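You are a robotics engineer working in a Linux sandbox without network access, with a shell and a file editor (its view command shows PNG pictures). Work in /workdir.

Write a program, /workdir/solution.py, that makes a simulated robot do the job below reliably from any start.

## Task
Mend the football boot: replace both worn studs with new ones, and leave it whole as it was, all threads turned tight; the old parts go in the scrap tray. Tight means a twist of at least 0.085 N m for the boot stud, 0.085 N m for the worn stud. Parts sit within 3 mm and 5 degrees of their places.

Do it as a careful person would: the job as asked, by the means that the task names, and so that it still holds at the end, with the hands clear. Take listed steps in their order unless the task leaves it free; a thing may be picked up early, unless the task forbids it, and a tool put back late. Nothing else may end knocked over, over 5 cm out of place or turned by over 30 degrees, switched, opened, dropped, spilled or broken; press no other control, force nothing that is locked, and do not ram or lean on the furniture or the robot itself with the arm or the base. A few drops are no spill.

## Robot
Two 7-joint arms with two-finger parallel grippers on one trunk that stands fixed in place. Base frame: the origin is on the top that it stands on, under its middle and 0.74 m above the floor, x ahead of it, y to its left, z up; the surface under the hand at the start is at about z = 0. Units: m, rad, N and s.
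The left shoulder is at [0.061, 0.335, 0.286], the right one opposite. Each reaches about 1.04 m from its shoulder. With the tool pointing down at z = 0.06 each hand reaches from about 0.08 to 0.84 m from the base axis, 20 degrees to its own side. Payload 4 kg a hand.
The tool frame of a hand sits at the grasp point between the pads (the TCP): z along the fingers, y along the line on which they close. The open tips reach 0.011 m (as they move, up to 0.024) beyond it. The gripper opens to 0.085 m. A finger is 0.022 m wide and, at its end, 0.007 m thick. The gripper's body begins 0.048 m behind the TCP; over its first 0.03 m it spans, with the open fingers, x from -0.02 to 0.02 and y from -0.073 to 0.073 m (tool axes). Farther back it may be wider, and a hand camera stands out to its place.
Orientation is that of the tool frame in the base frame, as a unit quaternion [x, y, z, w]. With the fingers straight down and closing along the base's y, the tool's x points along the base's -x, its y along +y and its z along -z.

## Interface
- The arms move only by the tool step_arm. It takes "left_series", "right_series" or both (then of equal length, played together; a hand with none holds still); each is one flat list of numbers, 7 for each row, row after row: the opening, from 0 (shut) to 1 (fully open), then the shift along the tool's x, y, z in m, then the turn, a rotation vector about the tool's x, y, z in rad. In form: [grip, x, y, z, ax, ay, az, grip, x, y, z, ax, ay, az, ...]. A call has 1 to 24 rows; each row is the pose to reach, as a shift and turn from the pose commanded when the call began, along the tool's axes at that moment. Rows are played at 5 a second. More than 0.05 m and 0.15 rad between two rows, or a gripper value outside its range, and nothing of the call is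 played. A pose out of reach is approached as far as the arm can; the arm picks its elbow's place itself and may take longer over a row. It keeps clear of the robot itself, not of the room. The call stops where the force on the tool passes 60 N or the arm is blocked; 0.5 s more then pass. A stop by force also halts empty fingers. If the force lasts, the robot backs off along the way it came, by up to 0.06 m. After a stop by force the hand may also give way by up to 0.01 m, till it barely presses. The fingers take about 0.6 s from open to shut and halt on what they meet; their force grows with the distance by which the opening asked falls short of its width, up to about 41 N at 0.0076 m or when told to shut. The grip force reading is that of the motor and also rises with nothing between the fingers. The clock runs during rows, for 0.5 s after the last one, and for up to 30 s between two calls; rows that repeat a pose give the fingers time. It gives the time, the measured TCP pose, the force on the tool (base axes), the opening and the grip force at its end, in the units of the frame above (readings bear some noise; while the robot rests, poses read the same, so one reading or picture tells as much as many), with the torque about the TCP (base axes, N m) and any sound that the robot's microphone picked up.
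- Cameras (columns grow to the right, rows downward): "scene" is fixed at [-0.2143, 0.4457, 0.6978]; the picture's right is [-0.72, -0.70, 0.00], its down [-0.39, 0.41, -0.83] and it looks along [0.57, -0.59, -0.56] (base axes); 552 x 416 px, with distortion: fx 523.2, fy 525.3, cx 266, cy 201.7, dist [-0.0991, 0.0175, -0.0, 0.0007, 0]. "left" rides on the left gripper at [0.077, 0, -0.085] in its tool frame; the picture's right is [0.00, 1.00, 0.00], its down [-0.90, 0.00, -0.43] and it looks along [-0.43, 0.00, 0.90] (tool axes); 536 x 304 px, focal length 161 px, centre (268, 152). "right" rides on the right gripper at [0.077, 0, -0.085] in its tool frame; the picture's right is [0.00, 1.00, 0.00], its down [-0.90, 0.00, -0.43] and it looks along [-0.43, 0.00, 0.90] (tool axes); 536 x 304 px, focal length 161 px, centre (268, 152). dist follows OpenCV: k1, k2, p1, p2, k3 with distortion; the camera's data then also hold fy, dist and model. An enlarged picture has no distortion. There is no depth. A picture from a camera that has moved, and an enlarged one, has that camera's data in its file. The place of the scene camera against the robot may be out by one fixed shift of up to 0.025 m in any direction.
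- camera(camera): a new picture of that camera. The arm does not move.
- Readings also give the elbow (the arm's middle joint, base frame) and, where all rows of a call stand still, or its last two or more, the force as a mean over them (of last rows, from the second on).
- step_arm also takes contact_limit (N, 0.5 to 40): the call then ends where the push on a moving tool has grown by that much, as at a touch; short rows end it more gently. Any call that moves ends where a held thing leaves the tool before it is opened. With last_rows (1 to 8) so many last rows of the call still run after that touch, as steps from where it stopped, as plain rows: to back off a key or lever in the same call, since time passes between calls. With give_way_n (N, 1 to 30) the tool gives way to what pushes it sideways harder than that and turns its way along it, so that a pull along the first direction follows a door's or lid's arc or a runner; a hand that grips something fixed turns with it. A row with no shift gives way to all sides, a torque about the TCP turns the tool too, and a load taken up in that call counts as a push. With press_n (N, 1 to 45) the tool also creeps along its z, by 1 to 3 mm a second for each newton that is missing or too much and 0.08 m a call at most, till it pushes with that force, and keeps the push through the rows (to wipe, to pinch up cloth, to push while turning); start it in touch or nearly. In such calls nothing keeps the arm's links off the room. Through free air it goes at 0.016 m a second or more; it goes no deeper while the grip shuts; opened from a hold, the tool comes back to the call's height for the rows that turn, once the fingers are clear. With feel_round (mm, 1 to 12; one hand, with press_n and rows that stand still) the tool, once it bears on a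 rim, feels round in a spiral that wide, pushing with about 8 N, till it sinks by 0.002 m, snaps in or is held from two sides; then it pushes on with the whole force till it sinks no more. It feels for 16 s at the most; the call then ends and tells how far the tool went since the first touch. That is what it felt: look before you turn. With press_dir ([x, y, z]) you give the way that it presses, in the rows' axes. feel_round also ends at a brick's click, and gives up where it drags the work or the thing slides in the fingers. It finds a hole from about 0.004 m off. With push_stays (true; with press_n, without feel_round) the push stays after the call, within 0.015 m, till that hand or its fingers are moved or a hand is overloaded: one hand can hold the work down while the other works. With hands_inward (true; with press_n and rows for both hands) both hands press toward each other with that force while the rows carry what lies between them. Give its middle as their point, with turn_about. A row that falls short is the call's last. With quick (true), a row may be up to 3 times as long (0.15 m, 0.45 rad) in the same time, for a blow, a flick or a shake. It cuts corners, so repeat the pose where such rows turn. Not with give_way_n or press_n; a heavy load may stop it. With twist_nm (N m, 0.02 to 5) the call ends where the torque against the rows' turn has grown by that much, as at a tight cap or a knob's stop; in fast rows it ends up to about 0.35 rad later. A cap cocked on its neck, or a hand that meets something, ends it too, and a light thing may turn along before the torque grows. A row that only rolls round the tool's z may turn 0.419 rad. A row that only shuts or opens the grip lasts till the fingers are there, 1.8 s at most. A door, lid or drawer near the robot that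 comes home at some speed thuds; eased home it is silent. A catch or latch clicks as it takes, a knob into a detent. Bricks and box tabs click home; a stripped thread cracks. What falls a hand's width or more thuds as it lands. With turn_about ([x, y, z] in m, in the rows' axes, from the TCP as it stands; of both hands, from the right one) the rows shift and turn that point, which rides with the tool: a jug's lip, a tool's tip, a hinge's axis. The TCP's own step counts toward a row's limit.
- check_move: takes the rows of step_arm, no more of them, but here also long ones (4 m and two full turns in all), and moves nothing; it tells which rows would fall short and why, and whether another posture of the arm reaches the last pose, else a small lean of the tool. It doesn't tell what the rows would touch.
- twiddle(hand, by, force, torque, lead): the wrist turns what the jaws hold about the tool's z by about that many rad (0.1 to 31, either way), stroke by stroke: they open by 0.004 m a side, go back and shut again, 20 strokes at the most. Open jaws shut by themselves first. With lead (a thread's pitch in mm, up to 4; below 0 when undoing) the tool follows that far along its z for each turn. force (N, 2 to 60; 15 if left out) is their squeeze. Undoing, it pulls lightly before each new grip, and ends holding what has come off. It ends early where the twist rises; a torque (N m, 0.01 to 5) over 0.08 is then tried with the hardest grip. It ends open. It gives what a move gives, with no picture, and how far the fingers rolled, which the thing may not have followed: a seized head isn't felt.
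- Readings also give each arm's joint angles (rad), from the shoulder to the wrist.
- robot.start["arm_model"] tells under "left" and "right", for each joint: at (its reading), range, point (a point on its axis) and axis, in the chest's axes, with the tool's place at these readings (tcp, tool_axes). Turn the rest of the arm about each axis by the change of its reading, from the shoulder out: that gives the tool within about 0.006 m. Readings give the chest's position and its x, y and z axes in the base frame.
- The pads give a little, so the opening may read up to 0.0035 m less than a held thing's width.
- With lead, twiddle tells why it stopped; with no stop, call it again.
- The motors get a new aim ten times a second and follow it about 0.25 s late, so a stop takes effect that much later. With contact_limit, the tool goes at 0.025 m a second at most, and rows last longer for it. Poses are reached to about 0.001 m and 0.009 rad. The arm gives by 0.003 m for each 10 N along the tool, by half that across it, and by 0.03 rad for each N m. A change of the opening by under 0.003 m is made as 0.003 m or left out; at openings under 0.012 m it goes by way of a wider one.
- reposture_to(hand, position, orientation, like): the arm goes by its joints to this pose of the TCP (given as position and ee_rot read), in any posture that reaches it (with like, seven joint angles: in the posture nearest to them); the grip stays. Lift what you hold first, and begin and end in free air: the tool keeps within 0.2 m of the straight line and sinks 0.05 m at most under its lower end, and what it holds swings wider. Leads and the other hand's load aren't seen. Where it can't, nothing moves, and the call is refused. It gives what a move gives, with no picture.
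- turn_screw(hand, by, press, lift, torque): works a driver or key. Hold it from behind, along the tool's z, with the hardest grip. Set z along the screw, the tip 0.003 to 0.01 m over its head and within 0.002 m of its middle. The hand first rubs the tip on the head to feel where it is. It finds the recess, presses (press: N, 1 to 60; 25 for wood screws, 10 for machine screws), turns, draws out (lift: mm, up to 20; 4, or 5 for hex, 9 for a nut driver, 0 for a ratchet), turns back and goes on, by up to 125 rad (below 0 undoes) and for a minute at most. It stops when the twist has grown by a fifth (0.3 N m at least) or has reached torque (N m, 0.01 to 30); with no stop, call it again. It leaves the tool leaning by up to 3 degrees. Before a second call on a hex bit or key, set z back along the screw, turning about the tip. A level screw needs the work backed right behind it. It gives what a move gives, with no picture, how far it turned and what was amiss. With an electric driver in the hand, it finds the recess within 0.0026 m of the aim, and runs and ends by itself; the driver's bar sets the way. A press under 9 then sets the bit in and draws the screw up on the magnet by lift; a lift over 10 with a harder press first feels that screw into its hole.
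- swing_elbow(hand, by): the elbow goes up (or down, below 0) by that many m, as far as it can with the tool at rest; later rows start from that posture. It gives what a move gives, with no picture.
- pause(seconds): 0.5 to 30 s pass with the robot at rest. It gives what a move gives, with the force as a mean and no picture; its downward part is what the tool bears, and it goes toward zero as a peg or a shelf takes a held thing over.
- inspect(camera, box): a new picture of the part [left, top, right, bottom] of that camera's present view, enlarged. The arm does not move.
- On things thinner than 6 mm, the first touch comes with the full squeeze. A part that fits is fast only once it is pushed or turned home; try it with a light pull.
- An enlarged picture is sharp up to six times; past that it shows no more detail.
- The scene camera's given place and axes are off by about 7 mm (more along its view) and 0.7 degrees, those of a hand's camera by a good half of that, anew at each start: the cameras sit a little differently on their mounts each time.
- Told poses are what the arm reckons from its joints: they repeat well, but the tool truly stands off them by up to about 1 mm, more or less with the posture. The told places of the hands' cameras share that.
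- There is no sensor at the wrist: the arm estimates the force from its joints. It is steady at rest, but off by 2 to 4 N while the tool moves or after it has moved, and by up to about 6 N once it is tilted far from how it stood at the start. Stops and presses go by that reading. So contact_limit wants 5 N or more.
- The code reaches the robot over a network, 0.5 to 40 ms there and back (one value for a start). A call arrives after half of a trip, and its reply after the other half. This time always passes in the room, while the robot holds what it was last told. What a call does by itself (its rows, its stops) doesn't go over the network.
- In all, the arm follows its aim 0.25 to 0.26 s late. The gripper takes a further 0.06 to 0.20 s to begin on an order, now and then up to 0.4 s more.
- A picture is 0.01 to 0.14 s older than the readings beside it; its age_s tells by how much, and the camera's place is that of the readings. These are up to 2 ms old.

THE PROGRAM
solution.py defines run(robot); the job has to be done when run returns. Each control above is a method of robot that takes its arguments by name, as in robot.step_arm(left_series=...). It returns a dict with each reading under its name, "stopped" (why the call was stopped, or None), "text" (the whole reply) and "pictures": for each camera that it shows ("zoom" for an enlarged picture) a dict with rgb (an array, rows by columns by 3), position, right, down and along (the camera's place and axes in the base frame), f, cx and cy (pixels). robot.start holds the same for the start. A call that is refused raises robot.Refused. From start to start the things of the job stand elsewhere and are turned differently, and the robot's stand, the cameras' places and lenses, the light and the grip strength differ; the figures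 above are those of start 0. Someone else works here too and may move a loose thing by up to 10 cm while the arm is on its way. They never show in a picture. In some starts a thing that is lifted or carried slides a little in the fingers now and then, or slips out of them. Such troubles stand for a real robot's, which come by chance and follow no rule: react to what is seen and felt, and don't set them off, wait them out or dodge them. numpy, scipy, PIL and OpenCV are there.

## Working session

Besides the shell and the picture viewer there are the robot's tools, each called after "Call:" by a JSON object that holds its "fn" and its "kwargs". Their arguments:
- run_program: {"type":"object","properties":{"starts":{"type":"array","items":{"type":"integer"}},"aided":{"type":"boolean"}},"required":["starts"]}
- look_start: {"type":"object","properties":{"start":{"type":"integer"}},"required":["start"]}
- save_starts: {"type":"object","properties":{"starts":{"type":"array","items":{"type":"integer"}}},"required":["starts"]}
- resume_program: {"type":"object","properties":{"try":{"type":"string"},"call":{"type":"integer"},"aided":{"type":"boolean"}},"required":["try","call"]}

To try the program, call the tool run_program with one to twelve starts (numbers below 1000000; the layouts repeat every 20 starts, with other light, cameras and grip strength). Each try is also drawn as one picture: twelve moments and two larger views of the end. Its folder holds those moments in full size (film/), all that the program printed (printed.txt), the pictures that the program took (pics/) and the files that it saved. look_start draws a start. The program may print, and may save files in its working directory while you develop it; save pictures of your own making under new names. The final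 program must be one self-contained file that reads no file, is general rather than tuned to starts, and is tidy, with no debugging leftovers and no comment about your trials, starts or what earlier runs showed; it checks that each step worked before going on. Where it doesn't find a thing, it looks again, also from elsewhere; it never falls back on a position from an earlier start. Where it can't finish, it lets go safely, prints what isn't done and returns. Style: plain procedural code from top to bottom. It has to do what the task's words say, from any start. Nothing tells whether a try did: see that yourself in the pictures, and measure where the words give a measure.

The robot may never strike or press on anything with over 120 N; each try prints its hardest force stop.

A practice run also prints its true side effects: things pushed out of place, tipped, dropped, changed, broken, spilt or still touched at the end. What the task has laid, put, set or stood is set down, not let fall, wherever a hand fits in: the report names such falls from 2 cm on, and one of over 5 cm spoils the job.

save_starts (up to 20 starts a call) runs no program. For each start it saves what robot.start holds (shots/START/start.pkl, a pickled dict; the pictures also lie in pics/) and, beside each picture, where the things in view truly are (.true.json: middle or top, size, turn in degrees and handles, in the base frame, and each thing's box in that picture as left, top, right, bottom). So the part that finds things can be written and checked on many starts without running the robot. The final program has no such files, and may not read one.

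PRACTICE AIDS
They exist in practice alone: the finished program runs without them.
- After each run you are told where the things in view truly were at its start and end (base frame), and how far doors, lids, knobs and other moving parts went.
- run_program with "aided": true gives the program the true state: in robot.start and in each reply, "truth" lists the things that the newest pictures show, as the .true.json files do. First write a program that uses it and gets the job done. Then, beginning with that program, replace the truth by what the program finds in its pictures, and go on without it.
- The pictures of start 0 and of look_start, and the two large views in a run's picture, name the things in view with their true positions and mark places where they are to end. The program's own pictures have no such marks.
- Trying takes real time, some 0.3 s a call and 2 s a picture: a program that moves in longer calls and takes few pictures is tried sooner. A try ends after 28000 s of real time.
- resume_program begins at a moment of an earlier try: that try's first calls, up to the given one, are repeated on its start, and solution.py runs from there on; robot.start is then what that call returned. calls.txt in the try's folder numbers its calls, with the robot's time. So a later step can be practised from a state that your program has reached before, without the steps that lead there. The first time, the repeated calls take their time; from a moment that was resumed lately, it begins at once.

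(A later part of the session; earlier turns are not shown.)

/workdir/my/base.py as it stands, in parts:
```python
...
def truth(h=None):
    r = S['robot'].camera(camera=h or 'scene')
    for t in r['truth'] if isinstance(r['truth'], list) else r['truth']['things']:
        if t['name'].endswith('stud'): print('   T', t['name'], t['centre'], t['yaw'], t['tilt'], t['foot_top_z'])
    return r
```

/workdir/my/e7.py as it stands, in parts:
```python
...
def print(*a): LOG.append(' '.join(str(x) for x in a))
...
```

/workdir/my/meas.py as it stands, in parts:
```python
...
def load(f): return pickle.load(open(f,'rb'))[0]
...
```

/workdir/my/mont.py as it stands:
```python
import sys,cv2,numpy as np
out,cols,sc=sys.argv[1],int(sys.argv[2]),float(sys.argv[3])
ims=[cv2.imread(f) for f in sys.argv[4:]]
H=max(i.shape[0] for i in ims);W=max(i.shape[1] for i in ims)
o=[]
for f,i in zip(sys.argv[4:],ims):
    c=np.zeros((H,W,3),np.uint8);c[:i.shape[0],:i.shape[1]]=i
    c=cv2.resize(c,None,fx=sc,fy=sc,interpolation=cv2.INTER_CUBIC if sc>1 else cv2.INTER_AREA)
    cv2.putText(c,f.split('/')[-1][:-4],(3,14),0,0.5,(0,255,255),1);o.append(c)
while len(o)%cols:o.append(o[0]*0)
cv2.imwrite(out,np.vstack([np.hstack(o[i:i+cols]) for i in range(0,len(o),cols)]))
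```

Call:
{"fn": "run_program", "kwargs": {"starts": [41,42,43,44,45,46,47,48,49,50], "aided": true}}

```text
start 41: the program ran to its end; ended at 20 s after 22 calls; force stops 0; side effects: none; picture: runs/013_start41/film.png
truly, at the start (base frame, m): boot stud middle [0.317, -0.114, 0.008], turned 171.0 degrees; boot stud middle [0.321, 0.154, 0.13], turned 180.0 degrees; boot stud middle [0.274, 0.022, 0.13], turned 180.0 degrees; boot stud middle [0.225, -0.026, 0.008], turned -78.0 degrees; boot stud middle [0.273, -0.031, 0.13], turned 180.0 degrees; boot stud middle [0.331, -0.031, 0.13], turned 180.0 degrees; worn stud middle [0.283, 0.154, 0.127], turned 180.0 degrees; worn stud middle [0.335, 0.022, 0.127], turned 180.0 degrees; scrap tin top [0.275, 0.295, 0.004], turned -90.0 degrees; scrap tray middle [0.275, 0.295, 0.014], turned -90.0 degrees; stud chart middle [0.605, -0.062, 0.133], turned -94.0 degrees; stud holder middle [0.285, -0.165, 0.011], turned -90.0 degrees
truly, at the end (base frame, m): boot stud middle [0.317, -0.114, 0.008], turned 171.0 degrees; boot stud middle [0.321, 0.154, 0.13], turned 180.0 degrees; boot stud middle [0.274, 0.022, 0.13], turned 180.0 degrees; boot stud middle [0.225, -0.026, 0.008], turned -78.0 degrees; boot stud middle [0.273, -0.031, 0.13], turned 180.0 degrees; boot stud middle [0.331, -0.031, 0.13], turned 180.0 degrees; worn stud middle [0.283, 0.154, 0.127], turned 180.0 degrees; worn stud middle [0.335, 0.022, 0.127], turned 180.0 degrees; scrap tin top [0.275, 0.295, 0.004], turned -90.0 degrees; stud holder middle [0.285, -0.165, 0.011], turned -90.0 degrees

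start 42: the program ran to its end; ended at 20 s after 22 calls; force stops 0; side effects: none; picture: runs/013_start42/film.png
truly, at the start (base frame, m): boot stud middle [0.36, -0.208, 0.008], turned 45.0 degrees; boot stud middle [0.271, 0.004, 0.13], turned 180.0 degrees; boot stud middle [0.224, -0.128, 0.13], turned 180.0 degrees; boot stud middle [0.122, -0.258, 0.008], turned -53.0 degrees; boot stud middle [0.223, -0.181, 0.13], turned 180.0 degrees; boot stud middle [0.281, -0.181, 0.13], turned 180.0 degrees; worn stud middle [0.233, 0.004, 0.127], turned 180.0 degrees; worn stud middle [0.285, -0.128, 0.127], turned 180.0 degrees; scrap tin top [0.225, 0.145, 0.004], turned -90.0 degrees; stud chart middle [0.555, -0.099, 0.133], turned -92.0 degrees; stud holder middle [0.235, -0.315, 0.011], turned -90.0 degrees
truly, at the end (base frame, m): boot stud middle [0.36, -0.208, 0.008], turned 45.0 degrees; boot stud middle [0.271, 0.004, 0.13], turned 180.0 degrees; boot stud middle [0.224, -0.128, 0.13], turned 180.0 degrees; boot stud middle [0.122, -0.258, 0.008], turned -53.0 degrees; boot stud middle [0.223, -0.181, 0.13], turned 180.0 degrees; boot stud middle [0.281, -0.181, 0.13], turned 180.0 degrees; worn stud middle [0.233, 0.004, 0.127], turned 180.0 degrees; worn stud middle [0.285, -0.128, 0.127], turned 180.0 degrees; stud holder middle [0.235, -0.315, 0.011], turned -90.0 degrees; stud chart middle [0.555, -0.099, 0.133], turned -92.0 degrees

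start 43: the program ran to its end; ended at 18 s after 22 calls; force stops 0; side effects: none; picture: runs/013_start43/film.png
truly, at the start (base frame, m): boot stud middle [0.204, -0.005, 0.008], turned -126.0 degrees; boot stud middle [0.322, 0.054, 0.13], turned 180.0 degrees; boot stud middle [0.274, -0.078, 0.13], turned 180.0 degrees; boot stud middle [0.234, -0.208, 0.008], turned -15.0 degrees; boot stud middle [0.273, -0.131, 0.13], turned 180.0 degrees; boot stud middle [0.331, -0.131, 0.13], turned 180.0 degrees; worn stud middle [0.283, 0.054, 0.127], turned 180.0 degrees; worn stud middle [0.335, -0.078, 0.127], turned 180.0 degrees; scrap tin top [0.275, 0.195, 0.004], turned -90.0 degrees; scrap tray middle [0.275, 0.195, 0.014], turned -90.0 degrees; stud holder middle [0.285, -0.265, 0.011], turned -90.0 degrees; stud chart middle [0.577, -0.132, 0.133], turned -95.0 degrees
truly, at the end (base frame, m): boot stud middle [0.204, -0.005, 0.008], turned -126.0 degrees; boot stud middle [0.322, 0.054, 0.13], turned 180.0 degrees; boot stud middle [0.274, -0.078, 0.13], turned 180.0 degrees; boot stud middle [0.234, -0.208, 0.008], turned -15.0 degrees; boot stud middle [0.273, -0.131, 0.13], turned 180.0 degrees; boot stud middle [0.331, -0.131, 0.13], turned 180.0 degrees; worn stud middle [0.283, 0.054, 0.127], turned 180.0 degrees; worn stud middle [0.335, -0.078, 0.127], turned 180.0 degrees; scrap tin top [0.275, 0.195, 0.004], turned -90.0 degrees; stud holder middle [0.285, -0.265, 0.011], turned -90.0 degrees; stud chart middle [0.577, -0.132, 0.133], turned -95.0 degrees

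start 44: the program ran to its end; ended at 20 s after 22 calls; force stops 0; side effects: none; picture: runs/013_start44/film.png
truly, at the start (base frame, m): boot stud middle [0.165, -0.133, 0.008], turned 100.0 degrees; boot stud middle [0.321, 0.004, 0.13], turned 180.0 degrees; boot stud middle [0.274, -0.128, 0.13], turned 180.0 degrees; boot stud middle [0.221, -0.207, 0.008], turned 136.0 degrees; boot stud middle [0.273, -0.181, 0.13], turned 180.0 degrees; boot stud middle [0.331, -0.181, 0.13], turned 180.0 degrees; worn stud middle [0.283, 0.004, 0.127], turned 180.0 degrees; worn stud middle [0.335, -0.128, 0.127], turned 180.0 degrees; scrap tin top [0.275, 0.145, 0.004], turned -90.0 degrees; stud holder middle [0.285, -0.315, 0.011], turned -90.0 degrees; stud chart middle [0.625, -0.177, 0.133], turned -86.0 degrees; scrap tray middle [0.275, 0.145, 0.014], turned -90.0 degrees
truly, at the end (base frame, m): boot stud middle [0.165, -0.133, 0.008], turned 100.0 degrees; boot stud middle [0.321, 0.004, 0.13], turned 180.0 degrees; boot stud middle [0.274, -0.128, 0.13], turned 180.0 degrees; boot stud middle [0.221, -0.207, 0.008], turned 136.0 degrees; boot stud middle [0.273, -0.181, 0.13], turned 180.0 degrees; boot stud middle [0.331, -0.181, 0.13], turned 180.0 degrees; worn stud middle [0.283, 0.004, 0.127], turned 180.0 degrees; worn stud middle [0.335, -0.128, 0.127], turned 180.0 degrees; scrap tin top [0.275, 0.145, 0.004], turned -90.0 degrees; stud holder middle [0.285, -0.315, 0.011], turned -90.0 degrees; stud chart middle [0.625, -0.177, 0.133], turned -86.0 degrees

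start 45: the program ran to its end; ended at 31 s after 22 calls; force stops 0; side effects: none; picture: runs/013_start45/film.png
truly, at the start (base frame, m): boot stud middle [0.131, -0.034, 0.008], turned -78.0 degrees; boot stud middle [0.271, 0.004, 0.13], turned 180.0 degrees; boot stud middle [0.224, -0.128, 0.13], turned 180.0 degrees; boot stud middle [0.368, -0.266, 0.008], turned 103.0 degrees; boot stud middle [0.223, -0.181, 0.13], turned 180.0 degrees; boot stud middle [0.281, -0.181, 0.13], turned 180.0 degrees; worn stud middle [0.233, 0.004, 0.127], turned 180.0 degrees; worn stud middle [0.285, -0.128, 0.127], turned 180.0 degrees; scrap tin top [0.376, -0.014, 0.004], turned -74.0 degrees; stud chart middle [0.603, -0.031, 0.133], turned -95.0 degrees; dubbin can middle [0.64, -0.58, 0.039], turned -90.0 degrees; stud holder middle [0.235, -0.315, 0.011], turned -90.0 degrees; scrap tray middle [0.376, -0.014, 0.014], turned -74.0 degrees
truly, at the end (base frame, m): boot stud middle [0.131, -0.034, 0.008], turned -78.0 degrees; boot stud middle [0.271, 0.004, 0.13], turned 180.0 degrees; boot stud middle [0.224, -0.128, 0.13], turned 180.0 degrees; boot stud middle [0.368, -0.266, 0.008], turned 103.0 degrees; boot stud middle [0.223, -0.181, 0.13], turned 180.0 degrees; boot stud middle [0.281, -0.181, 0.13], turned 180.0 degrees; worn stud middle [0.233, 0.004, 0.127], turned 180.0 degrees; worn stud middle [0.285, -0.128, 0.127], turned 180.0 degrees; scrap tin top [0.376, -0.014, 0.004], turned -74.0 degrees; stud holder middle [0.235, -0.315, 0.011], turned -90.0 degrees; scrap tray middle [0.376, -0.014, 0.014], turned -74.0 degrees

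start 46: the program ran to its end; ended at 21 s after 22 calls; force stops 0; side effects: none; picture: runs/013_start46/film.png
truly, at the start (base frame, m): boot stud middle [0.334, -0.058, 0.008], turned -67.0 degrees; boot stud middle [0.321, 0.204, 0.13], turned 180.0 degrees; boot stud middle [0.274, 0.072, 0.13], turned 180.0 degrees; boot stud middle [0.197, 0.053, 0.008], turned 45.0 degrees; boot stud middle [0.273, 0.019, 0.13], turned 180.0 degrees; boot stud middle [0.331, 0.019, 0.13], turned 180.0 degrees; worn stud middle [0.283, 0.204, 0.127], turned 180.0 degrees; worn stud middle [0.335, 0.072, 0.127], turned 180.0 degrees; scrap tin top [0.406, 0.252, 0.004], turned -80.0 degrees; stud holder middle [0.294, -0.032, 0.011], turned -54.0 degrees; stud chart middle [0.614, -0.012, 0.133], turned -89.0 degrees; scrap tray middle [0.406, 0.252, 0.014], turned -80.0 degrees
truly, at the end (base frame, m): boot stud middle [0.334, -0.058, 0.008], turned -67.0 degrees; boot stud middle [0.321, 0.204, 0.13], turned 180.0 degrees; boot stud middle [0.274, 0.072, 0.13], turned 180.0 degrees; boot stud middle [0.197, 0.053, 0.008], turned 45.0 degrees; boot stud middle [0.273, 0.019, 0.13], turned 180.0 degrees; boot stud middle [0.331, 0.019, 0.13], turned 180.0 degrees; worn stud middle [0.283, 0.204, 0.127], turned 180.0 degrees; worn stud middle [0.335, 0.072, 0.127], turned 180.0 degrees; scrap tin top [0.406, 0.252, 0.004], turned -80.0 degrees; stud holder middle [0.294, -0.032, 0.011], turned -54.0 degrees

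start 47: the program ran to its end; ended at 32 s after 22 calls; force stops 0; side effects: none; picture: runs/013_start47/film.png
truly, at the start (base frame, m): boot stud middle [0.308, -0.208, 0.008], turned -50.0 degrees; boot stud middle [0.221, 0.004, 0.13], turned 180.0 degrees; boot stud middle [0.174, -0.128, 0.13], turned 180.0 degrees; boot stud middle [0.098, -0.078, 0.008], turned -13.0 degrees; boot stud middle [0.173, -0.181, 0.13], turned 180.0 degrees; boot stud middle [0.231, -0.181, 0.13], turned 180.0 degrees; worn stud middle [0.183, 0.004, 0.127], turned 180.0 degrees; worn stud middle [0.235, -0.128, 0.127], turned 180.0 degrees; scrap tin top [0.175, 0.145, 0.004], turned -90.0 degrees; stud chart middle [0.548, -0.082, 0.133], turned -87.0 degrees; dubbin can middle [0.59, -0.58, 0.039], turned -90.0 degrees; stud holder middle [0.185, -0.315, 0.011], turned -90.0 degrees
truly, at the end (base frame, m): boot stud middle [0.308, -0.208, 0.008], turned -50.0 degrees; boot stud middle [0.221, 0.004, 0.13], turned 180.0 degrees; boot stud middle [0.174, -0.128, 0.13], turned 180.0 degrees; boot stud middle [0.098, -0.078, 0.008], turned -13.0 degrees; boot stud middle [0.173, -0.181, 0.13], turned 180.0 degrees; boot stud middle [0.231, -0.181, 0.13], turned 180.0 degrees; worn stud middle [0.183, 0.004, 0.127], turned 180.0 degrees; worn stud middle [0.235, -0.128, 0.127], turned 180.0 degrees; stud holder middle [0.185, -0.315, 0.011], turned -90.0 degrees; stud chart middle [0.548, -0.082, 0.133], turned -87.0 degrees

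start 48: the program ran to its end; ended at 21 s after 22 calls; force stops 0; side effects: none; picture: runs/013_start48/film.png
truly, at the start (base frame, m): boot stud middle [0.122, 0.023, 0.008], turned -80.0 degrees; boot stud middle [0.271, 0.104, 0.13], turned 180.0 degrees; boot stud middle [0.224, -0.028, 0.13], turned 180.0 degrees; boot stud middle [0.253, -0.272, 0.008], turned -107.0 degrees; boot stud middle [0.223, -0.081, 0.13], turned 180.0 degrees; boot stud middle [0.281, -0.081, 0.13], turned 180.0 degrees; worn stud middle [0.233, 0.104, 0.127], turned 180.0 degrees; worn stud middle [0.285, -0.028, 0.127], turned 180.0 degrees; scrap tin top [0.225, 0.245, 0.004], turned -90.0 degrees; stud chart middle [0.492, 0.022, 0.133], turned -111.0 degrees; scrap tray middle [0.225, 0.245, 0.014], turned -90.0 degrees; stud holder middle [0.235, -0.215, 0.011], turned -90.0 degrees
truly, at the end (base frame, m): boot stud middle [0.122, 0.023, 0.008], turned -80.0 degrees; boot stud middle [0.271, 0.104, 0.13], turned 180.0 degrees; boot stud middle [0.224, -0.028, 0.13], turned 180.0 degrees; boot stud middle [0.253, -0.272, 0.008], turned -107.0 degrees; boot stud middle [0.223, -0.081, 0.13], turned 180.0 degrees; boot stud middle [0.281, -0.081, 0.13], turned 180.0 degrees; worn stud middle [0.233, 0.104, 0.127], turned 180.0 degrees; worn stud middle [0.285, -0.028, 0.127], turned 180.0 degrees; scrap tin top [0.225, 0.245, 0.004], turned -90.0 degrees; stud holder middle [0.235, -0.215, 0.011], turned -90.0 degrees; stud chart middle [0.492, 0.022, 0.133], turned -111.0 degrees

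start 49: the program ran to its end; ended at 19 s after 22 calls; force stops 0; side effects: none; picture: runs/013_start49/film.png
truly, at the start (base frame, m): boot stud middle [0.385, -0.154, 0.008], turned 31.0 degrees; boot stud middle [0.322, 0.154, 0.13], turned 180.0 degrees; boot stud middle [0.274, 0.022, 0.13], turned 180.0 degrees; boot stud middle [0.232, 0.124, 0.008], turned 81.0 degrees; boot stud middle [0.273, -0.031, 0.13], turned 180.0 degrees; boot stud middle [0.331, -0.031, 0.13], turned 180.0 degrees; worn stud middle [0.283, 0.154, 0.127], turned 180.0 degrees; worn stud middle [0.335, 0.022, 0.127], turned 180.0 degrees; scrap tin top [0.275, 0.295, 0.004], turned -90.0 degrees; stud chart middle [0.581, -0.049, 0.133], turned -100.0 degrees; scrap tray middle [0.275, 0.295, 0.014], turned -90.0 degrees; stud holder middle [0.285, -0.165, 0.011], turned -90.0 degrees
truly, at the end (base frame, m): boot stud middle [0.385, -0.154, 0.008], turned 31.0 degrees; boot stud middle [0.322, 0.154, 0.13], turned 180.0 degrees; boot stud middle [0.274, 0.022, 0.13], turned 180.0 degrees; boot stud middle [0.232, 0.124, 0.008], turned 81.0 degrees; boot stud middle [0.273, -0.031, 0.13], turned 180.0 degrees; boot stud middle [0.331, -0.031, 0.13], turned 180.0 degrees; worn stud middle [0.283, 0.154, 0.127], turned 180.0 degrees; worn stud middle [0.335, 0.022, 0.127], turned 180.0 degrees; scrap tin top [0.275, 0.295, 0.004], turned -90.0 degrees; stud holder middle [0.285, -0.165, 0.011], turned -90.0 degrees; stud chart middle [0.581, -0.049, 0.133], turned -100.0 degrees

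start 50: the program ran to its end; ended at 19 s after 22 calls; force stops 0; side effects: none; picture: runs/013_start50/film.png
truly, at the start (base frame, m): boot stud middle [0.426, -0.077, 0.008], turned 119.0 degrees; boot stud middle [0.322, 0.154, 0.13], turned 180.0 degrees; boot stud middle [0.274, 0.022, 0.13], turned 180.0 degrees; boot stud middle [0.407, 0.11, 0.008], turned -84.0 degrees; boot stud middle [0.273, -0.031, 0.13], turned 180.0 degrees; boot stud middle [0.331, -0.031, 0.13], turned 180.0 degrees; worn stud middle [0.283, 0.154, 0.127], turned 180.0 degrees; worn stud middle [0.335, 0.022, 0.127], turned 180.0 degrees; scrap tin top [0.186, 0.162, 0.004], turned -95.0 degrees; stud chart middle [0.634, 0.002, 0.133], turned -89.0 degrees; stud holder middle [0.285, -0.165, 0.011], turned -90.0 degrees; scrap tray middle [0.186, 0.162, 0.014], turned -95.0 degrees
truly, at the end (base frame, m): boot stud middle [0.426, -0.077, 0.008], turned 119.0 degrees; boot stud middle [0.322, 0.154, 0.13], turned 180.0 degrees; boot stud middle [0.274, 0.022, 0.13], turned 180.0 degrees; boot stud middle [0.407, 0.11, 0.008], turned -84.0 degrees; boot stud middle [0.273, -0.031, 0.13], turned 180.0 degrees; boot stud middle [0.331, -0.031, 0.13], turned 180.0 degrees; worn stud middle [0.283, 0.154, 0.127], turned 180.0 degrees; worn stud middle [0.335, 0.022, 0.127], turned 180.0 degrees; scrap tin top [0.186, 0.162, 0.004], turned -95.0 degrees; stud holder middle [0.285, -0.165, 0.011], turned -90.0 degrees
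```

Call:
{"fn": "run_program", "kwargs": {"starts": [51,52,53,54,55,56,57,58,59], "aided": true}}

```text
start 51: the program ran to its end; ended at 19 s after 22 calls; force stops 0; side effects: none; picture: runs/014_start51/film.png
truly, at the start (base frame, m): boot stud middle [0.245, -0.109, 0.008], turned 132.0 degrees; boot stud middle [0.322, 0.104, 0.13], turned 180.0 degrees; boot stud middle [0.274, -0.028, 0.13], turned 180.0 degrees; boot stud middle [0.238, 0.058, 0.008], turned -1.0 degrees; boot stud middle [0.273, -0.081, 0.13], turned 180.0 degrees; boot stud middle [0.331, -0.081, 0.13], turned 180.0 degrees; worn stud middle [0.283, 0.104, 0.127], turned 180.0 degrees; worn stud middle [0.335, -0.028, 0.127], turned 180.0 degrees; scrap tin top [0.275, 0.245, 0.004], turned -90.0 degrees; stud chart middle [0.588, 0.058, 0.133], turned -93.0 degrees; scrap tray middle [0.275, 0.245, 0.014], turned -90.0 degrees; stud holder middle [0.32, -0.093, 0.011], turned -95.0 degrees
truly, at the end (base frame, m): boot stud middle [0.245, -0.109, 0.008], turned 132.0 degrees; boot stud middle [0.322, 0.104, 0.13], turned 180.0 degrees; boot stud middle [0.274, -0.028, 0.13], turned 180.0 degrees; boot stud middle [0.238, 0.058, 0.008], turned -1.0 degrees; boot stud middle [0.273, -0.081, 0.13], turned 180.0 degrees; boot stud middle [0.331, -0.081, 0.13], turned 180.0 degrees; worn stud middle [0.283, 0.104, 0.127], turned 180.0 degrees; worn stud middle [0.335, -0.028, 0.127], turned 180.0 degrees; scrap tin top [0.275, 0.245, 0.004], turned -90.0 degrees; stud holder middle [0.32, -0.093, 0.011], turned -95.0 degrees

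start 52: the program ran to its end; ended at 20 s after 22 calls; force stops 0; side effects: none; picture: runs/014_start52/film.png
truly, at the start (base frame, m): boot stud middle [0.315, -0.167, 0.008], turned 144.0 degrees; boot stud middle [0.322, 0.104, 0.13], turned 180.0 degrees; boot stud middle [0.274, -0.028, 0.13], turned 180.0 degrees; boot stud middle [0.278, -0.159, 0.008], turned -127.0 degrees; boot stud middle [0.273, -0.081, 0.13], turned 180.0 degrees; boot stud middle [0.331, -0.081, 0.13], turned 180.0 degrees; worn stud middle [0.283, 0.104, 0.127], turned 180.0 degrees; worn stud middle [0.335, -0.028, 0.127], turned 180.0 degrees; scrap tin top [0.275, 0.245, 0.004], turned -90.0 degrees; stud chart middle [0.627, -0.082, 0.133], turned -103.0 degrees; stud holder middle [0.285, -0.215, 0.011], turned -90.0 degrees; scrap tray middle [0.275, 0.245, 0.014], turned -90.0 degrees
truly, at the end (base frame, m): boot stud middle [0.315, -0.167, 0.008], turned 144.0 degrees; boot stud middle [0.322, 0.104, 0.13], turned 180.0 degrees; boot stud middle [0.274, -0.028, 0.13], turned 180.0 degrees; boot stud middle [0.278, -0.159, 0.008], turned -127.0 degrees; boot stud middle [0.273, -0.081, 0.13], turned 180.0 degrees; boot stud middle [0.331, -0.081, 0.13], turned 180.0 degrees; worn stud middle [0.283, 0.104, 0.127], turned 180.0 degrees; worn stud middle [0.335, -0.028, 0.127], turned 180.0 degrees; scrap tin top [0.275, 0.245, 0.004], turned -90.0 degrees; stud holder middle [0.285, -0.215, 0.011], turned -90.0 degrees

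start 53: the program ran to its end; ended at 19 s after 22 calls; force stops 0; side effects: none; picture: runs/014_start53/film.png
truly, at the start (base frame, m): boot stud middle [0.387, -0.178, 0.008], turned -13.0 degrees; boot stud middle [0.321, 0.104, 0.13], turned 180.0 degrees; boot stud middle [0.274, -0.028, 0.13], turned 180.0 degrees; boot stud middle [0.25, -0.122, 0.008], turned 81.0 degrees; boot stud middle [0.273, -0.081, 0.13], turned 180.0 degrees; boot stud middle [0.331, -0.081, 0.13], turned 180.0 degrees; worn stud middle [0.283, 0.104, 0.127], turned 180.0 degrees; worn stud middle [0.335, -0.028, 0.127], turned 180.0 degrees; scrap tin top [0.318, 0.198, 0.004], turned 1.0 degrees; scrap tray middle [0.318, 0.198, 0.014], turned 1.0 degrees; stud chart middle [0.581, -0.102, 0.133], turned -100.0 degrees; stud holder middle [0.285, -0.215, 0.011], turned -90.0 degrees
truly, at the end (base frame, m): boot stud middle [0.387, -0.178, 0.008], turned -13.0 degrees; boot stud middle [0.321, 0.104, 0.13], turned 180.0 degrees; boot stud middle [0.274, -0.028, 0.13], turned 180.0 degrees; boot stud middle [0.25, -0.122, 0.008], turned 81.0 degrees; boot stud middle [0.273, -0.081, 0.13], turned 180.0 degrees; boot stud middle [0.331, -0.081, 0.13], turned 180.0 degrees; worn stud middle [0.283, 0.104, 0.127], turned 180.0 degrees; worn stud middle [0.335, -0.028, 0.127], turned 180.0 degrees; scrap tin top [0.318, 0.198, 0.004], turned 1.0 degrees; stud holder middle [0.285, -0.215, 0.011], turned -90.0 degrees; stud chart middle [0.581, -0.102, 0.133], turned -100.0 degrees

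start 54: the program ran to its end; ended at 20 s after 22 calls; force stops 0; side effects: none; picture: runs/014_start54/film.png
truly, at the start (base frame, m): boot stud middle [0.189, 0.081, 0.008], turned 88.0 degrees; boot stud middle [0.322, 0.154, 0.13], turned 180.0 degrees; boot stud middle [0.274, 0.022, 0.13], turned 180.0 degrees; boot stud middle [0.416, 0.045, 0.008], turned 27.0 degrees; boot stud middle [0.273, -0.031, 0.13], turned 180.0 degrees; boot stud middle [0.331, -0.031, 0.13], turned 180.0 degrees; worn stud middle [0.283, 0.154, 0.127], turned 180.0 degrees; worn stud middle [0.335, 0.022, 0.127], turned 180.0 degrees; scrap tin top [0.275, 0.295, 0.004], turned -90.0 degrees; stud chart middle [0.626, 0.032, 0.133], turned -87.0 degrees; stud holder middle [0.285, -0.165, 0.011], turned -90.0 degrees; scrap tray middle [0.275, 0.295, 0.014], turned -90.0 degrees; bundle of soles middle [0.691, 0.5, 0.012], turned -6.0 degrees
truly, at the end (base frame, m): boot stud middle [0.189, 0.081, 0.008], turned 88.0 degrees; boot stud middle [0.322, 0.154, 0.13], turned 180.0 degrees; boot stud middle [0.274, 0.022, 0.13], turned 180.0 degrees; boot stud middle [0.416, 0.045, 0.008], turned 27.0 degrees; boot stud middle [0.273, -0.031, 0.13], turned 180.0 degrees; boot stud middle [0.331, -0.031, 0.13], turned 180.0 degrees; worn stud middle [0.283, 0.154, 0.127], turned 180.0 degrees; worn stud middle [0.335, 0.022, 0.127], turned 180.0 degrees; scrap tin top [0.275, 0.295, 0.004], turned -90.0 degrees; stud holder middle [0.285, -0.165, 0.011], turned -90.0 degrees

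start 55: the program ran to its end; ended at 20 s after 22 calls; force stops 0; side effects: none; picture: runs/014_start55/film.png
truly, at the start (base frame, m): boot stud middle [0.28, -0.103, 0.008], turned -54.0 degrees; boot stud middle [0.272, 0.154, 0.13], turned 180.0 degrees; boot stud middle [0.224, 0.022, 0.13], turned 180.0 degrees; boot stud middle [0.326, -0.196, 0.008], turned 148.0 degrees; boot stud middle [0.223, -0.031, 0.13], turned 180.0 degrees; boot stud middle [0.281, -0.031, 0.13], turned 180.0 degrees; worn stud middle [0.233, 0.154, 0.127], turned 180.0 degrees; worn stud middle [0.285, 0.022, 0.127], turned 180.0 degrees; scrap tin top [0.119, 0.078, 0.004], turned 89.0 degrees; stud chart middle [0.539, 0.002, 0.133], turned -86.0 degrees; stud holder middle [0.235, -0.165, 0.011], turned -90.0 degrees
truly, at the end (base frame, m): boot stud middle [0.28, -0.103, 0.008], turned -54.0 degrees; boot stud middle [0.272, 0.154, 0.13], turned 180.0 degrees; boot stud middle [0.224, 0.022, 0.13], turned 180.0 degrees; boot stud middle [0.326, -0.196, 0.008], turned 148.0 degrees; boot stud middle [0.223, -0.031, 0.13], turned 180.0 degrees; boot stud middle [0.281, -0.031, 0.13], turned 180.0 degrees; worn stud middle [0.233, 0.154, 0.127], turned 180.0 degrees; worn stud middle [0.285, 0.022, 0.127], turned 180.0 degrees; scrap tin top [0.119, 0.078, 0.004], turned 89.0 degrees; stud holder middle [0.235, -0.165, 0.011], turned -90.0 degrees

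start 56: the program ran to its end; ended at 19 s after 22 calls; force stops 0; side effects: none; picture: runs/014_start56/film.png
truly, at the start (base frame, m): boot stud middle [0.193, -0.227, 0.008], turned 95.0 degrees; boot stud middle [0.322, 0.054, 0.13], turned 180.0 degrees; boot stud middle [0.274, -0.078, 0.13], turned 180.0 degrees; boot stud middle [0.227, -0.138, 0.008], turned 95.0 degrees; boot stud middle [0.273, -0.131, 0.13], turned 180.0 degrees; boot stud middle [0.331, -0.131, 0.13], turned 180.0 degrees; worn stud middle [0.283, 0.054, 0.127], turned 180.0 degrees; worn stud middle [0.335, -0.078, 0.127], turned 180.0 degrees; scrap tin top [0.365, 0.142, 0.004], turned 175.0 degrees; scrap tray middle [0.365, 0.142, 0.014], turned 175.0 degrees; stud holder middle [0.222, -0.294, 0.011], turned -120.0 degrees; stud chart middle [0.603, -0.166, 0.133], turned -77.0 degrees
truly, at the end (base frame, m): boot stud middle [0.193, -0.227, 0.008], turned 95.0 degrees; boot stud middle [0.322, 0.054, 0.13], turned 180.0 degrees; boot stud middle [0.274, -0.078, 0.13], turned 180.0 degrees; boot stud middle [0.227, -0.138, 0.008], turned 95.0 degrees; boot stud middle [0.273, -0.131, 0.13], turned 180.0 degrees; boot stud middle [0.331, -0.131, 0.13], turned 180.0 degrees; worn stud middle [0.283, 0.054, 0.127], turned 180.0 degrees; worn stud middle [0.335, -0.078, 0.127], turned 180.0 degrees; scrap tin top [0.365, 0.142, 0.004], turned 175.0 degrees; stud holder middle [0.222, -0.294, 0.011], turned -120.0 degrees; stud chart middle [0.603, -0.166, 0.133], turned -77.0 degrees

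start 57: the program ran to its end; ended at 31 s after 22 calls; force stops 0; side effects: none; picture: runs/014_start57/film.png
truly, at the start (base frame, m): boot stud middle [0.127, -0.278, 0.008], turned -63.0 degrees; boot stud middle [0.271, 0.054, 0.13], turned 180.0 degrees; boot stud middle [0.224, -0.078, 0.13], turned 180.0 degrees; boot stud middle [0.336, -0.311, 0.008], turned 102.0 degrees; boot stud middle [0.223, -0.131, 0.13], turned 180.0 degrees; boot stud middle [0.281, -0.131, 0.13], turned 180.0 degrees; worn stud middle [0.233, 0.054, 0.127], turned 180.0 degrees; worn stud middle [0.285, -0.078, 0.127], turned 180.0 degrees; scrap tin top [0.149, 0.114, 0.004], turned -123.0 degrees; stud chart middle [0.481, 0.015, 0.133], turned -91.0 degrees; dubbin can middle [0.64, -0.53, 0.039], turned -90.0 degrees; stud holder middle [0.235, -0.265, 0.011], turned -90.0 degrees
truly, at the end (base frame, m): boot stud middle [0.127, -0.278, 0.008], turned -63.0 degrees; boot stud middle [0.271, 0.054, 0.13], turned 180.0 degrees; boot stud middle [0.224, -0.078, 0.13], turned 180.0 degrees; boot stud middle [0.336, -0.311, 0.008], turned 102.0 degrees; boot stud middle [0.223, -0.131, 0.13], turned 180.0 degrees; boot stud middle [0.281, -0.131, 0.13], turned 180.0 degrees; worn stud middle [0.233, 0.054, 0.127], turned 180.0 degrees; worn stud middle [0.285, -0.078, 0.127], turned 180.0 degrees; scrap tin top [0.149, 0.114, 0.004], turned -123.0 degrees; stud holder middle [0.235, -0.265, 0.011], turned -90.0 degrees; stud chart middle [0.481, 0.015, 0.133], turned -91.0 degrees

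start 58: the program ran to its end; ended at 19 s after 22 calls; force stops 0; side effects: none; picture: runs/014_start58/film.png
truly, at the start (base frame, m): boot stud middle [0.361, -0.131, 0.008], turned 128.0 degrees; boot stud middle [0.322, 0.104, 0.13], turned 180.0 degrees; boot stud middle [0.274, -0.028, 0.13], turned 180.0 degrees; boot stud middle [0.372, -0.225, 0.008], turned 12.0 degrees; boot stud middle [0.273, -0.081, 0.13], turned 180.0 degrees; boot stud middle [0.331, -0.081, 0.13], turned 180.0 degrees; worn stud middle [0.283, 0.104, 0.127], turned 180.0 degrees; worn stud middle [0.335, -0.028, 0.127], turned 180.0 degrees; scrap tin top [0.176, 0.037, 0.004], turned 108.0 degrees; stud chart middle [0.601, -0.012, 0.133], turned -103.0 degrees; stud holder middle [0.285, -0.215, 0.011], turned -90.0 degrees; scrap tray middle [0.176, 0.037, 0.014], turned 108.0 degrees
truly, at the end (base frame, m): boot stud middle [0.361, -0.131, 0.008], turned 128.0 degrees; boot stud middle [0.322, 0.104, 0.13], turned 180.0 degrees; boot stud middle [0.274, -0.028, 0.13], turned 180.0 degrees; boot stud middle [0.372, -0.225, 0.008], turned 12.0 degrees; boot stud middle [0.273, -0.081, 0.13], turned 180.0 degrees; boot stud middle [0.331, -0.081, 0.13], turned 180.0 degrees; worn stud middle [0.283, 0.104, 0.127], turned 180.0 degrees; worn stud middle [0.335, -0.028, 0.127], turned 180.0 degrees; scrap tin top [0.176, 0.037, 0.004], turned 108.0 degrees; stud holder middle [0.285, -0.215, 0.011], turned -90.0 degrees

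start 59: the program ran to its end; ended at 22 s after 22 calls; force stops 0; side effects: none; picture: runs/014_start59/film.png
truly, at the start (base frame, m): boot stud middle [0.18, 0.029, 0.008], turned 69.0 degrees; boot stud middle [0.272, 0.054, 0.13], turned 180.0 degrees; boot stud middle [0.224, -0.078, 0.13], turned 180.0 degrees; boot stud middle [0.109, -0.247, 0.008], turned -85.0 degrees; boot stud middle [0.223, -0.131, 0.13], turned 180.0 degrees; boot stud middle [0.281, -0.131, 0.13], turned 180.0 degrees; worn stud middle [0.233, 0.054, 0.127], turned 180.0 degrees; worn stud middle [0.285, -0.078, 0.127], turned 180.0 degrees; scrap tin top [0.242, 0.149, 0.004], turned 176.0 degrees; stud chart middle [0.574, -0.079, 0.133], turned -81.0 degrees; scrap tray middle [0.242, 0.149, 0.014], turned 176.0 degrees; stud holder middle [0.235, -0.265, 0.011], turned -90.0 degrees; dubbin can middle [0.64, -0.53, 0.039], turned -90.0 degrees; bundle of soles middle [0.641, 0.4, 0.012], turned -6.0 degrees
truly, at the end (base frame, m): boot stud middle [0.272, 0.054, 0.13], turned 180.0 degrees; boot stud middle [0.224, -0.078, 0.13], turned 180.0 degrees; boot stud middle [0.109, -0.247, 0.008], turned -85.0 degrees; boot stud middle [0.223, -0.131, 0.13], turned 180.0 degrees; boot stud middle [0.281, -0.131, 0.13], turned 180.0 degrees; worn stud middle [0.233, 0.054, 0.127], turned 180.0 degrees; worn stud middle [0.285, -0.078, 0.127], turned 180.0 degrees; scrap tin top [0.242, 0.149, 0.004], turned 176.0 degrees; stud holder middle [0.235, -0.265, 0.011], turned -90.0 degrees; stud chart middle [0.574, -0.079, 0.133], turned -81.0 degrees
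```

```bash
cd /workdir; mkdir -p d2; for d in runs/012_start20 runs/013_start* runs/014_start*; do s=${d##*start}; mkdir -p d2/$s; cp $d/*.pkl $d/things.pk d2/$s/; done; cat runs/013_start45/log.txt runs/013_start44/log.txt; cut -c1-110 runs/013_start45/calls.txt | head -5
cat > my/truthtab.py <<'E'
import pickle,json,glob,numpy as np
T={}
for L in range(20):
    seen={}
    for c in ['scene','left','right']:
        for t in json.load(open(f'shots/{L}/pics/000_{c}.true.json'))['things']:
            if 'centre' in t: seen[(t['name'],tuple(np.round(t['centre'],2)))]=t
            elif t['name']=='scrap tin': seen['tin']=t
    s=20 if L==0 else 40+L
    for t in pickle.load(open(f'd2/{s}/things.pk','rb')): seen[(t['name'],tuple(np.round(t['centre'],2)))]=t
    v=list(seen.values()); one=lambda n:[t for t in v if t['name']==n][0]
    w=sorted(t['centre'] for t in v if t['name']=='worn stud')
    tin=one('scrap tin')
    T[L]=dict(boot=[w[0][0]+0.019,w[0][1]-0.104,0.],worn=[w[0][:2],w[-1][:2]],tray=[*tin['top'][:2],np.radians(tin['yaw'])],
      holder=[*one('stud holder')['centre'][:2],np.radians(one('stud holder')['yaw'])],chart=[*one('stud chart')['centre'][:2],np.radians(one('stud chart')['yaw'])],
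      loose=[[*t['centre'][:2],np.radians(t['yaw']+90),t['tilt']] for t in v if t['name']=='boot stud' and t['centre'][2]<0.05])
    print(L,len(T[L]['loose']),end='; ')
pickle.dump(T,open('my/truth.pk','wb'))
E
python my/truthtab.py; python my/mont.py my/m.png 4 0.85 runs/012_start20/v?_?.png runs/013_start4[67]/v?_?.png
```

```text
move right [ 0.4931 -0.403   0.3807] err mm [-0.4 -0.2  0.7] deg 0.16 gap 0.0853 0.0 F [-0.3, 0.4, -0.7] [-0.2, -0.1, -0.01] None []
rp dt 14.0 dq 4.6459127979726675 [ 1.0457 -0.0501  0.      1.8054  0.0776  1.3431  2.0799] [0.995, -0.049, -0.044, 1.805, 0.072, 1.342, 2.084] [ 0.   0.  -0.3] None
rp dt 5.3 dq 1.5365368930015504 [1.199  0.4743 0.     1.1397 0.0727 1.6468 0.5475] [1.196, 0.475, -0.003, 1.14, 0.073, 1.646, 0.552] [0.6 0.  0. ] None
rp dt 4.2 dq 1.1818580768992537 [ 0.6349  0.3411  0.      1.3493 -0.1031  1.592  -0.6299] [0.648, 0.337, 0.021, 1.356, -0.108, 1.587, -0.627] [ 0.3 -0.6 -0.1] None
rp dt 3.3 dq 0.8960204060136794 [ 0.1406 -0.1989  0.      1.9293 -0.0882  1.4148 -1.523 ] [0.148, -0.195, 0.007, 1.927, -0.087, 1.417, -1.527] [0.1 0.2 0. ] Nonemove right [ 0.3534 -0.2941  0.3803] err mm [0.1 0.2 0.3] deg 0.16 gap 0.0853 0.0 F [-2.0, 0.1, 0.9] [-0.09, -0.33, -0.21] None []
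rp dt 3.6 dq 1.117 [ 1.0467 -0.0501  0.      1.8053  0.0776  1.3432  2.0789] [1.052, -0.051, 0.005, 1.806, 0.079, 1.34, 2.077] [ 0.   0.4 -0.2] None
rp dt 5.2 dq 1.5301196794223926 [1.1995 0.4749 0.     1.1386 0.0726 1.6474 0.5469] [1.194, 0.476, -0.009, 1.138, 0.077, 1.649, 0.546] [-0.1  0.1 -0.3] None
rp dt 4.1 dq 1.1765290568862465 [ 0.6354  0.3413  0.      1.3489 -0.1032  1.5921 -0.6305] [0.628, 0.34, -0.007, 1.349, -0.105, 1.592, -0.632] [ 0.1 -0.1  0.4] None
rp dt 3.3 dq 0.8918562631231387 [ 0.1413 -0.1993  0.      1.9295 -0.0882  1.4147 -1.5239] [0.15, -0.201, 0.007, 1.93, -0.086, 1.414, -1.524] [-0.1 -0.3  0.2] None1 3.3 s reposture_to
2 4.2 s step_arm
3 18.2 s reposture_to
4 18.2 s camera
5 18.3 s inspect
0 2; 1 2; 2 2; 3 2; 4 2; 5 2; 6 2; 7 2; 8 2; 9 2; 10 2; 11 2; 12 2; 13 2; 14 2; 15 2; 16 2; 17 2; 18 2; 19 2; 
```

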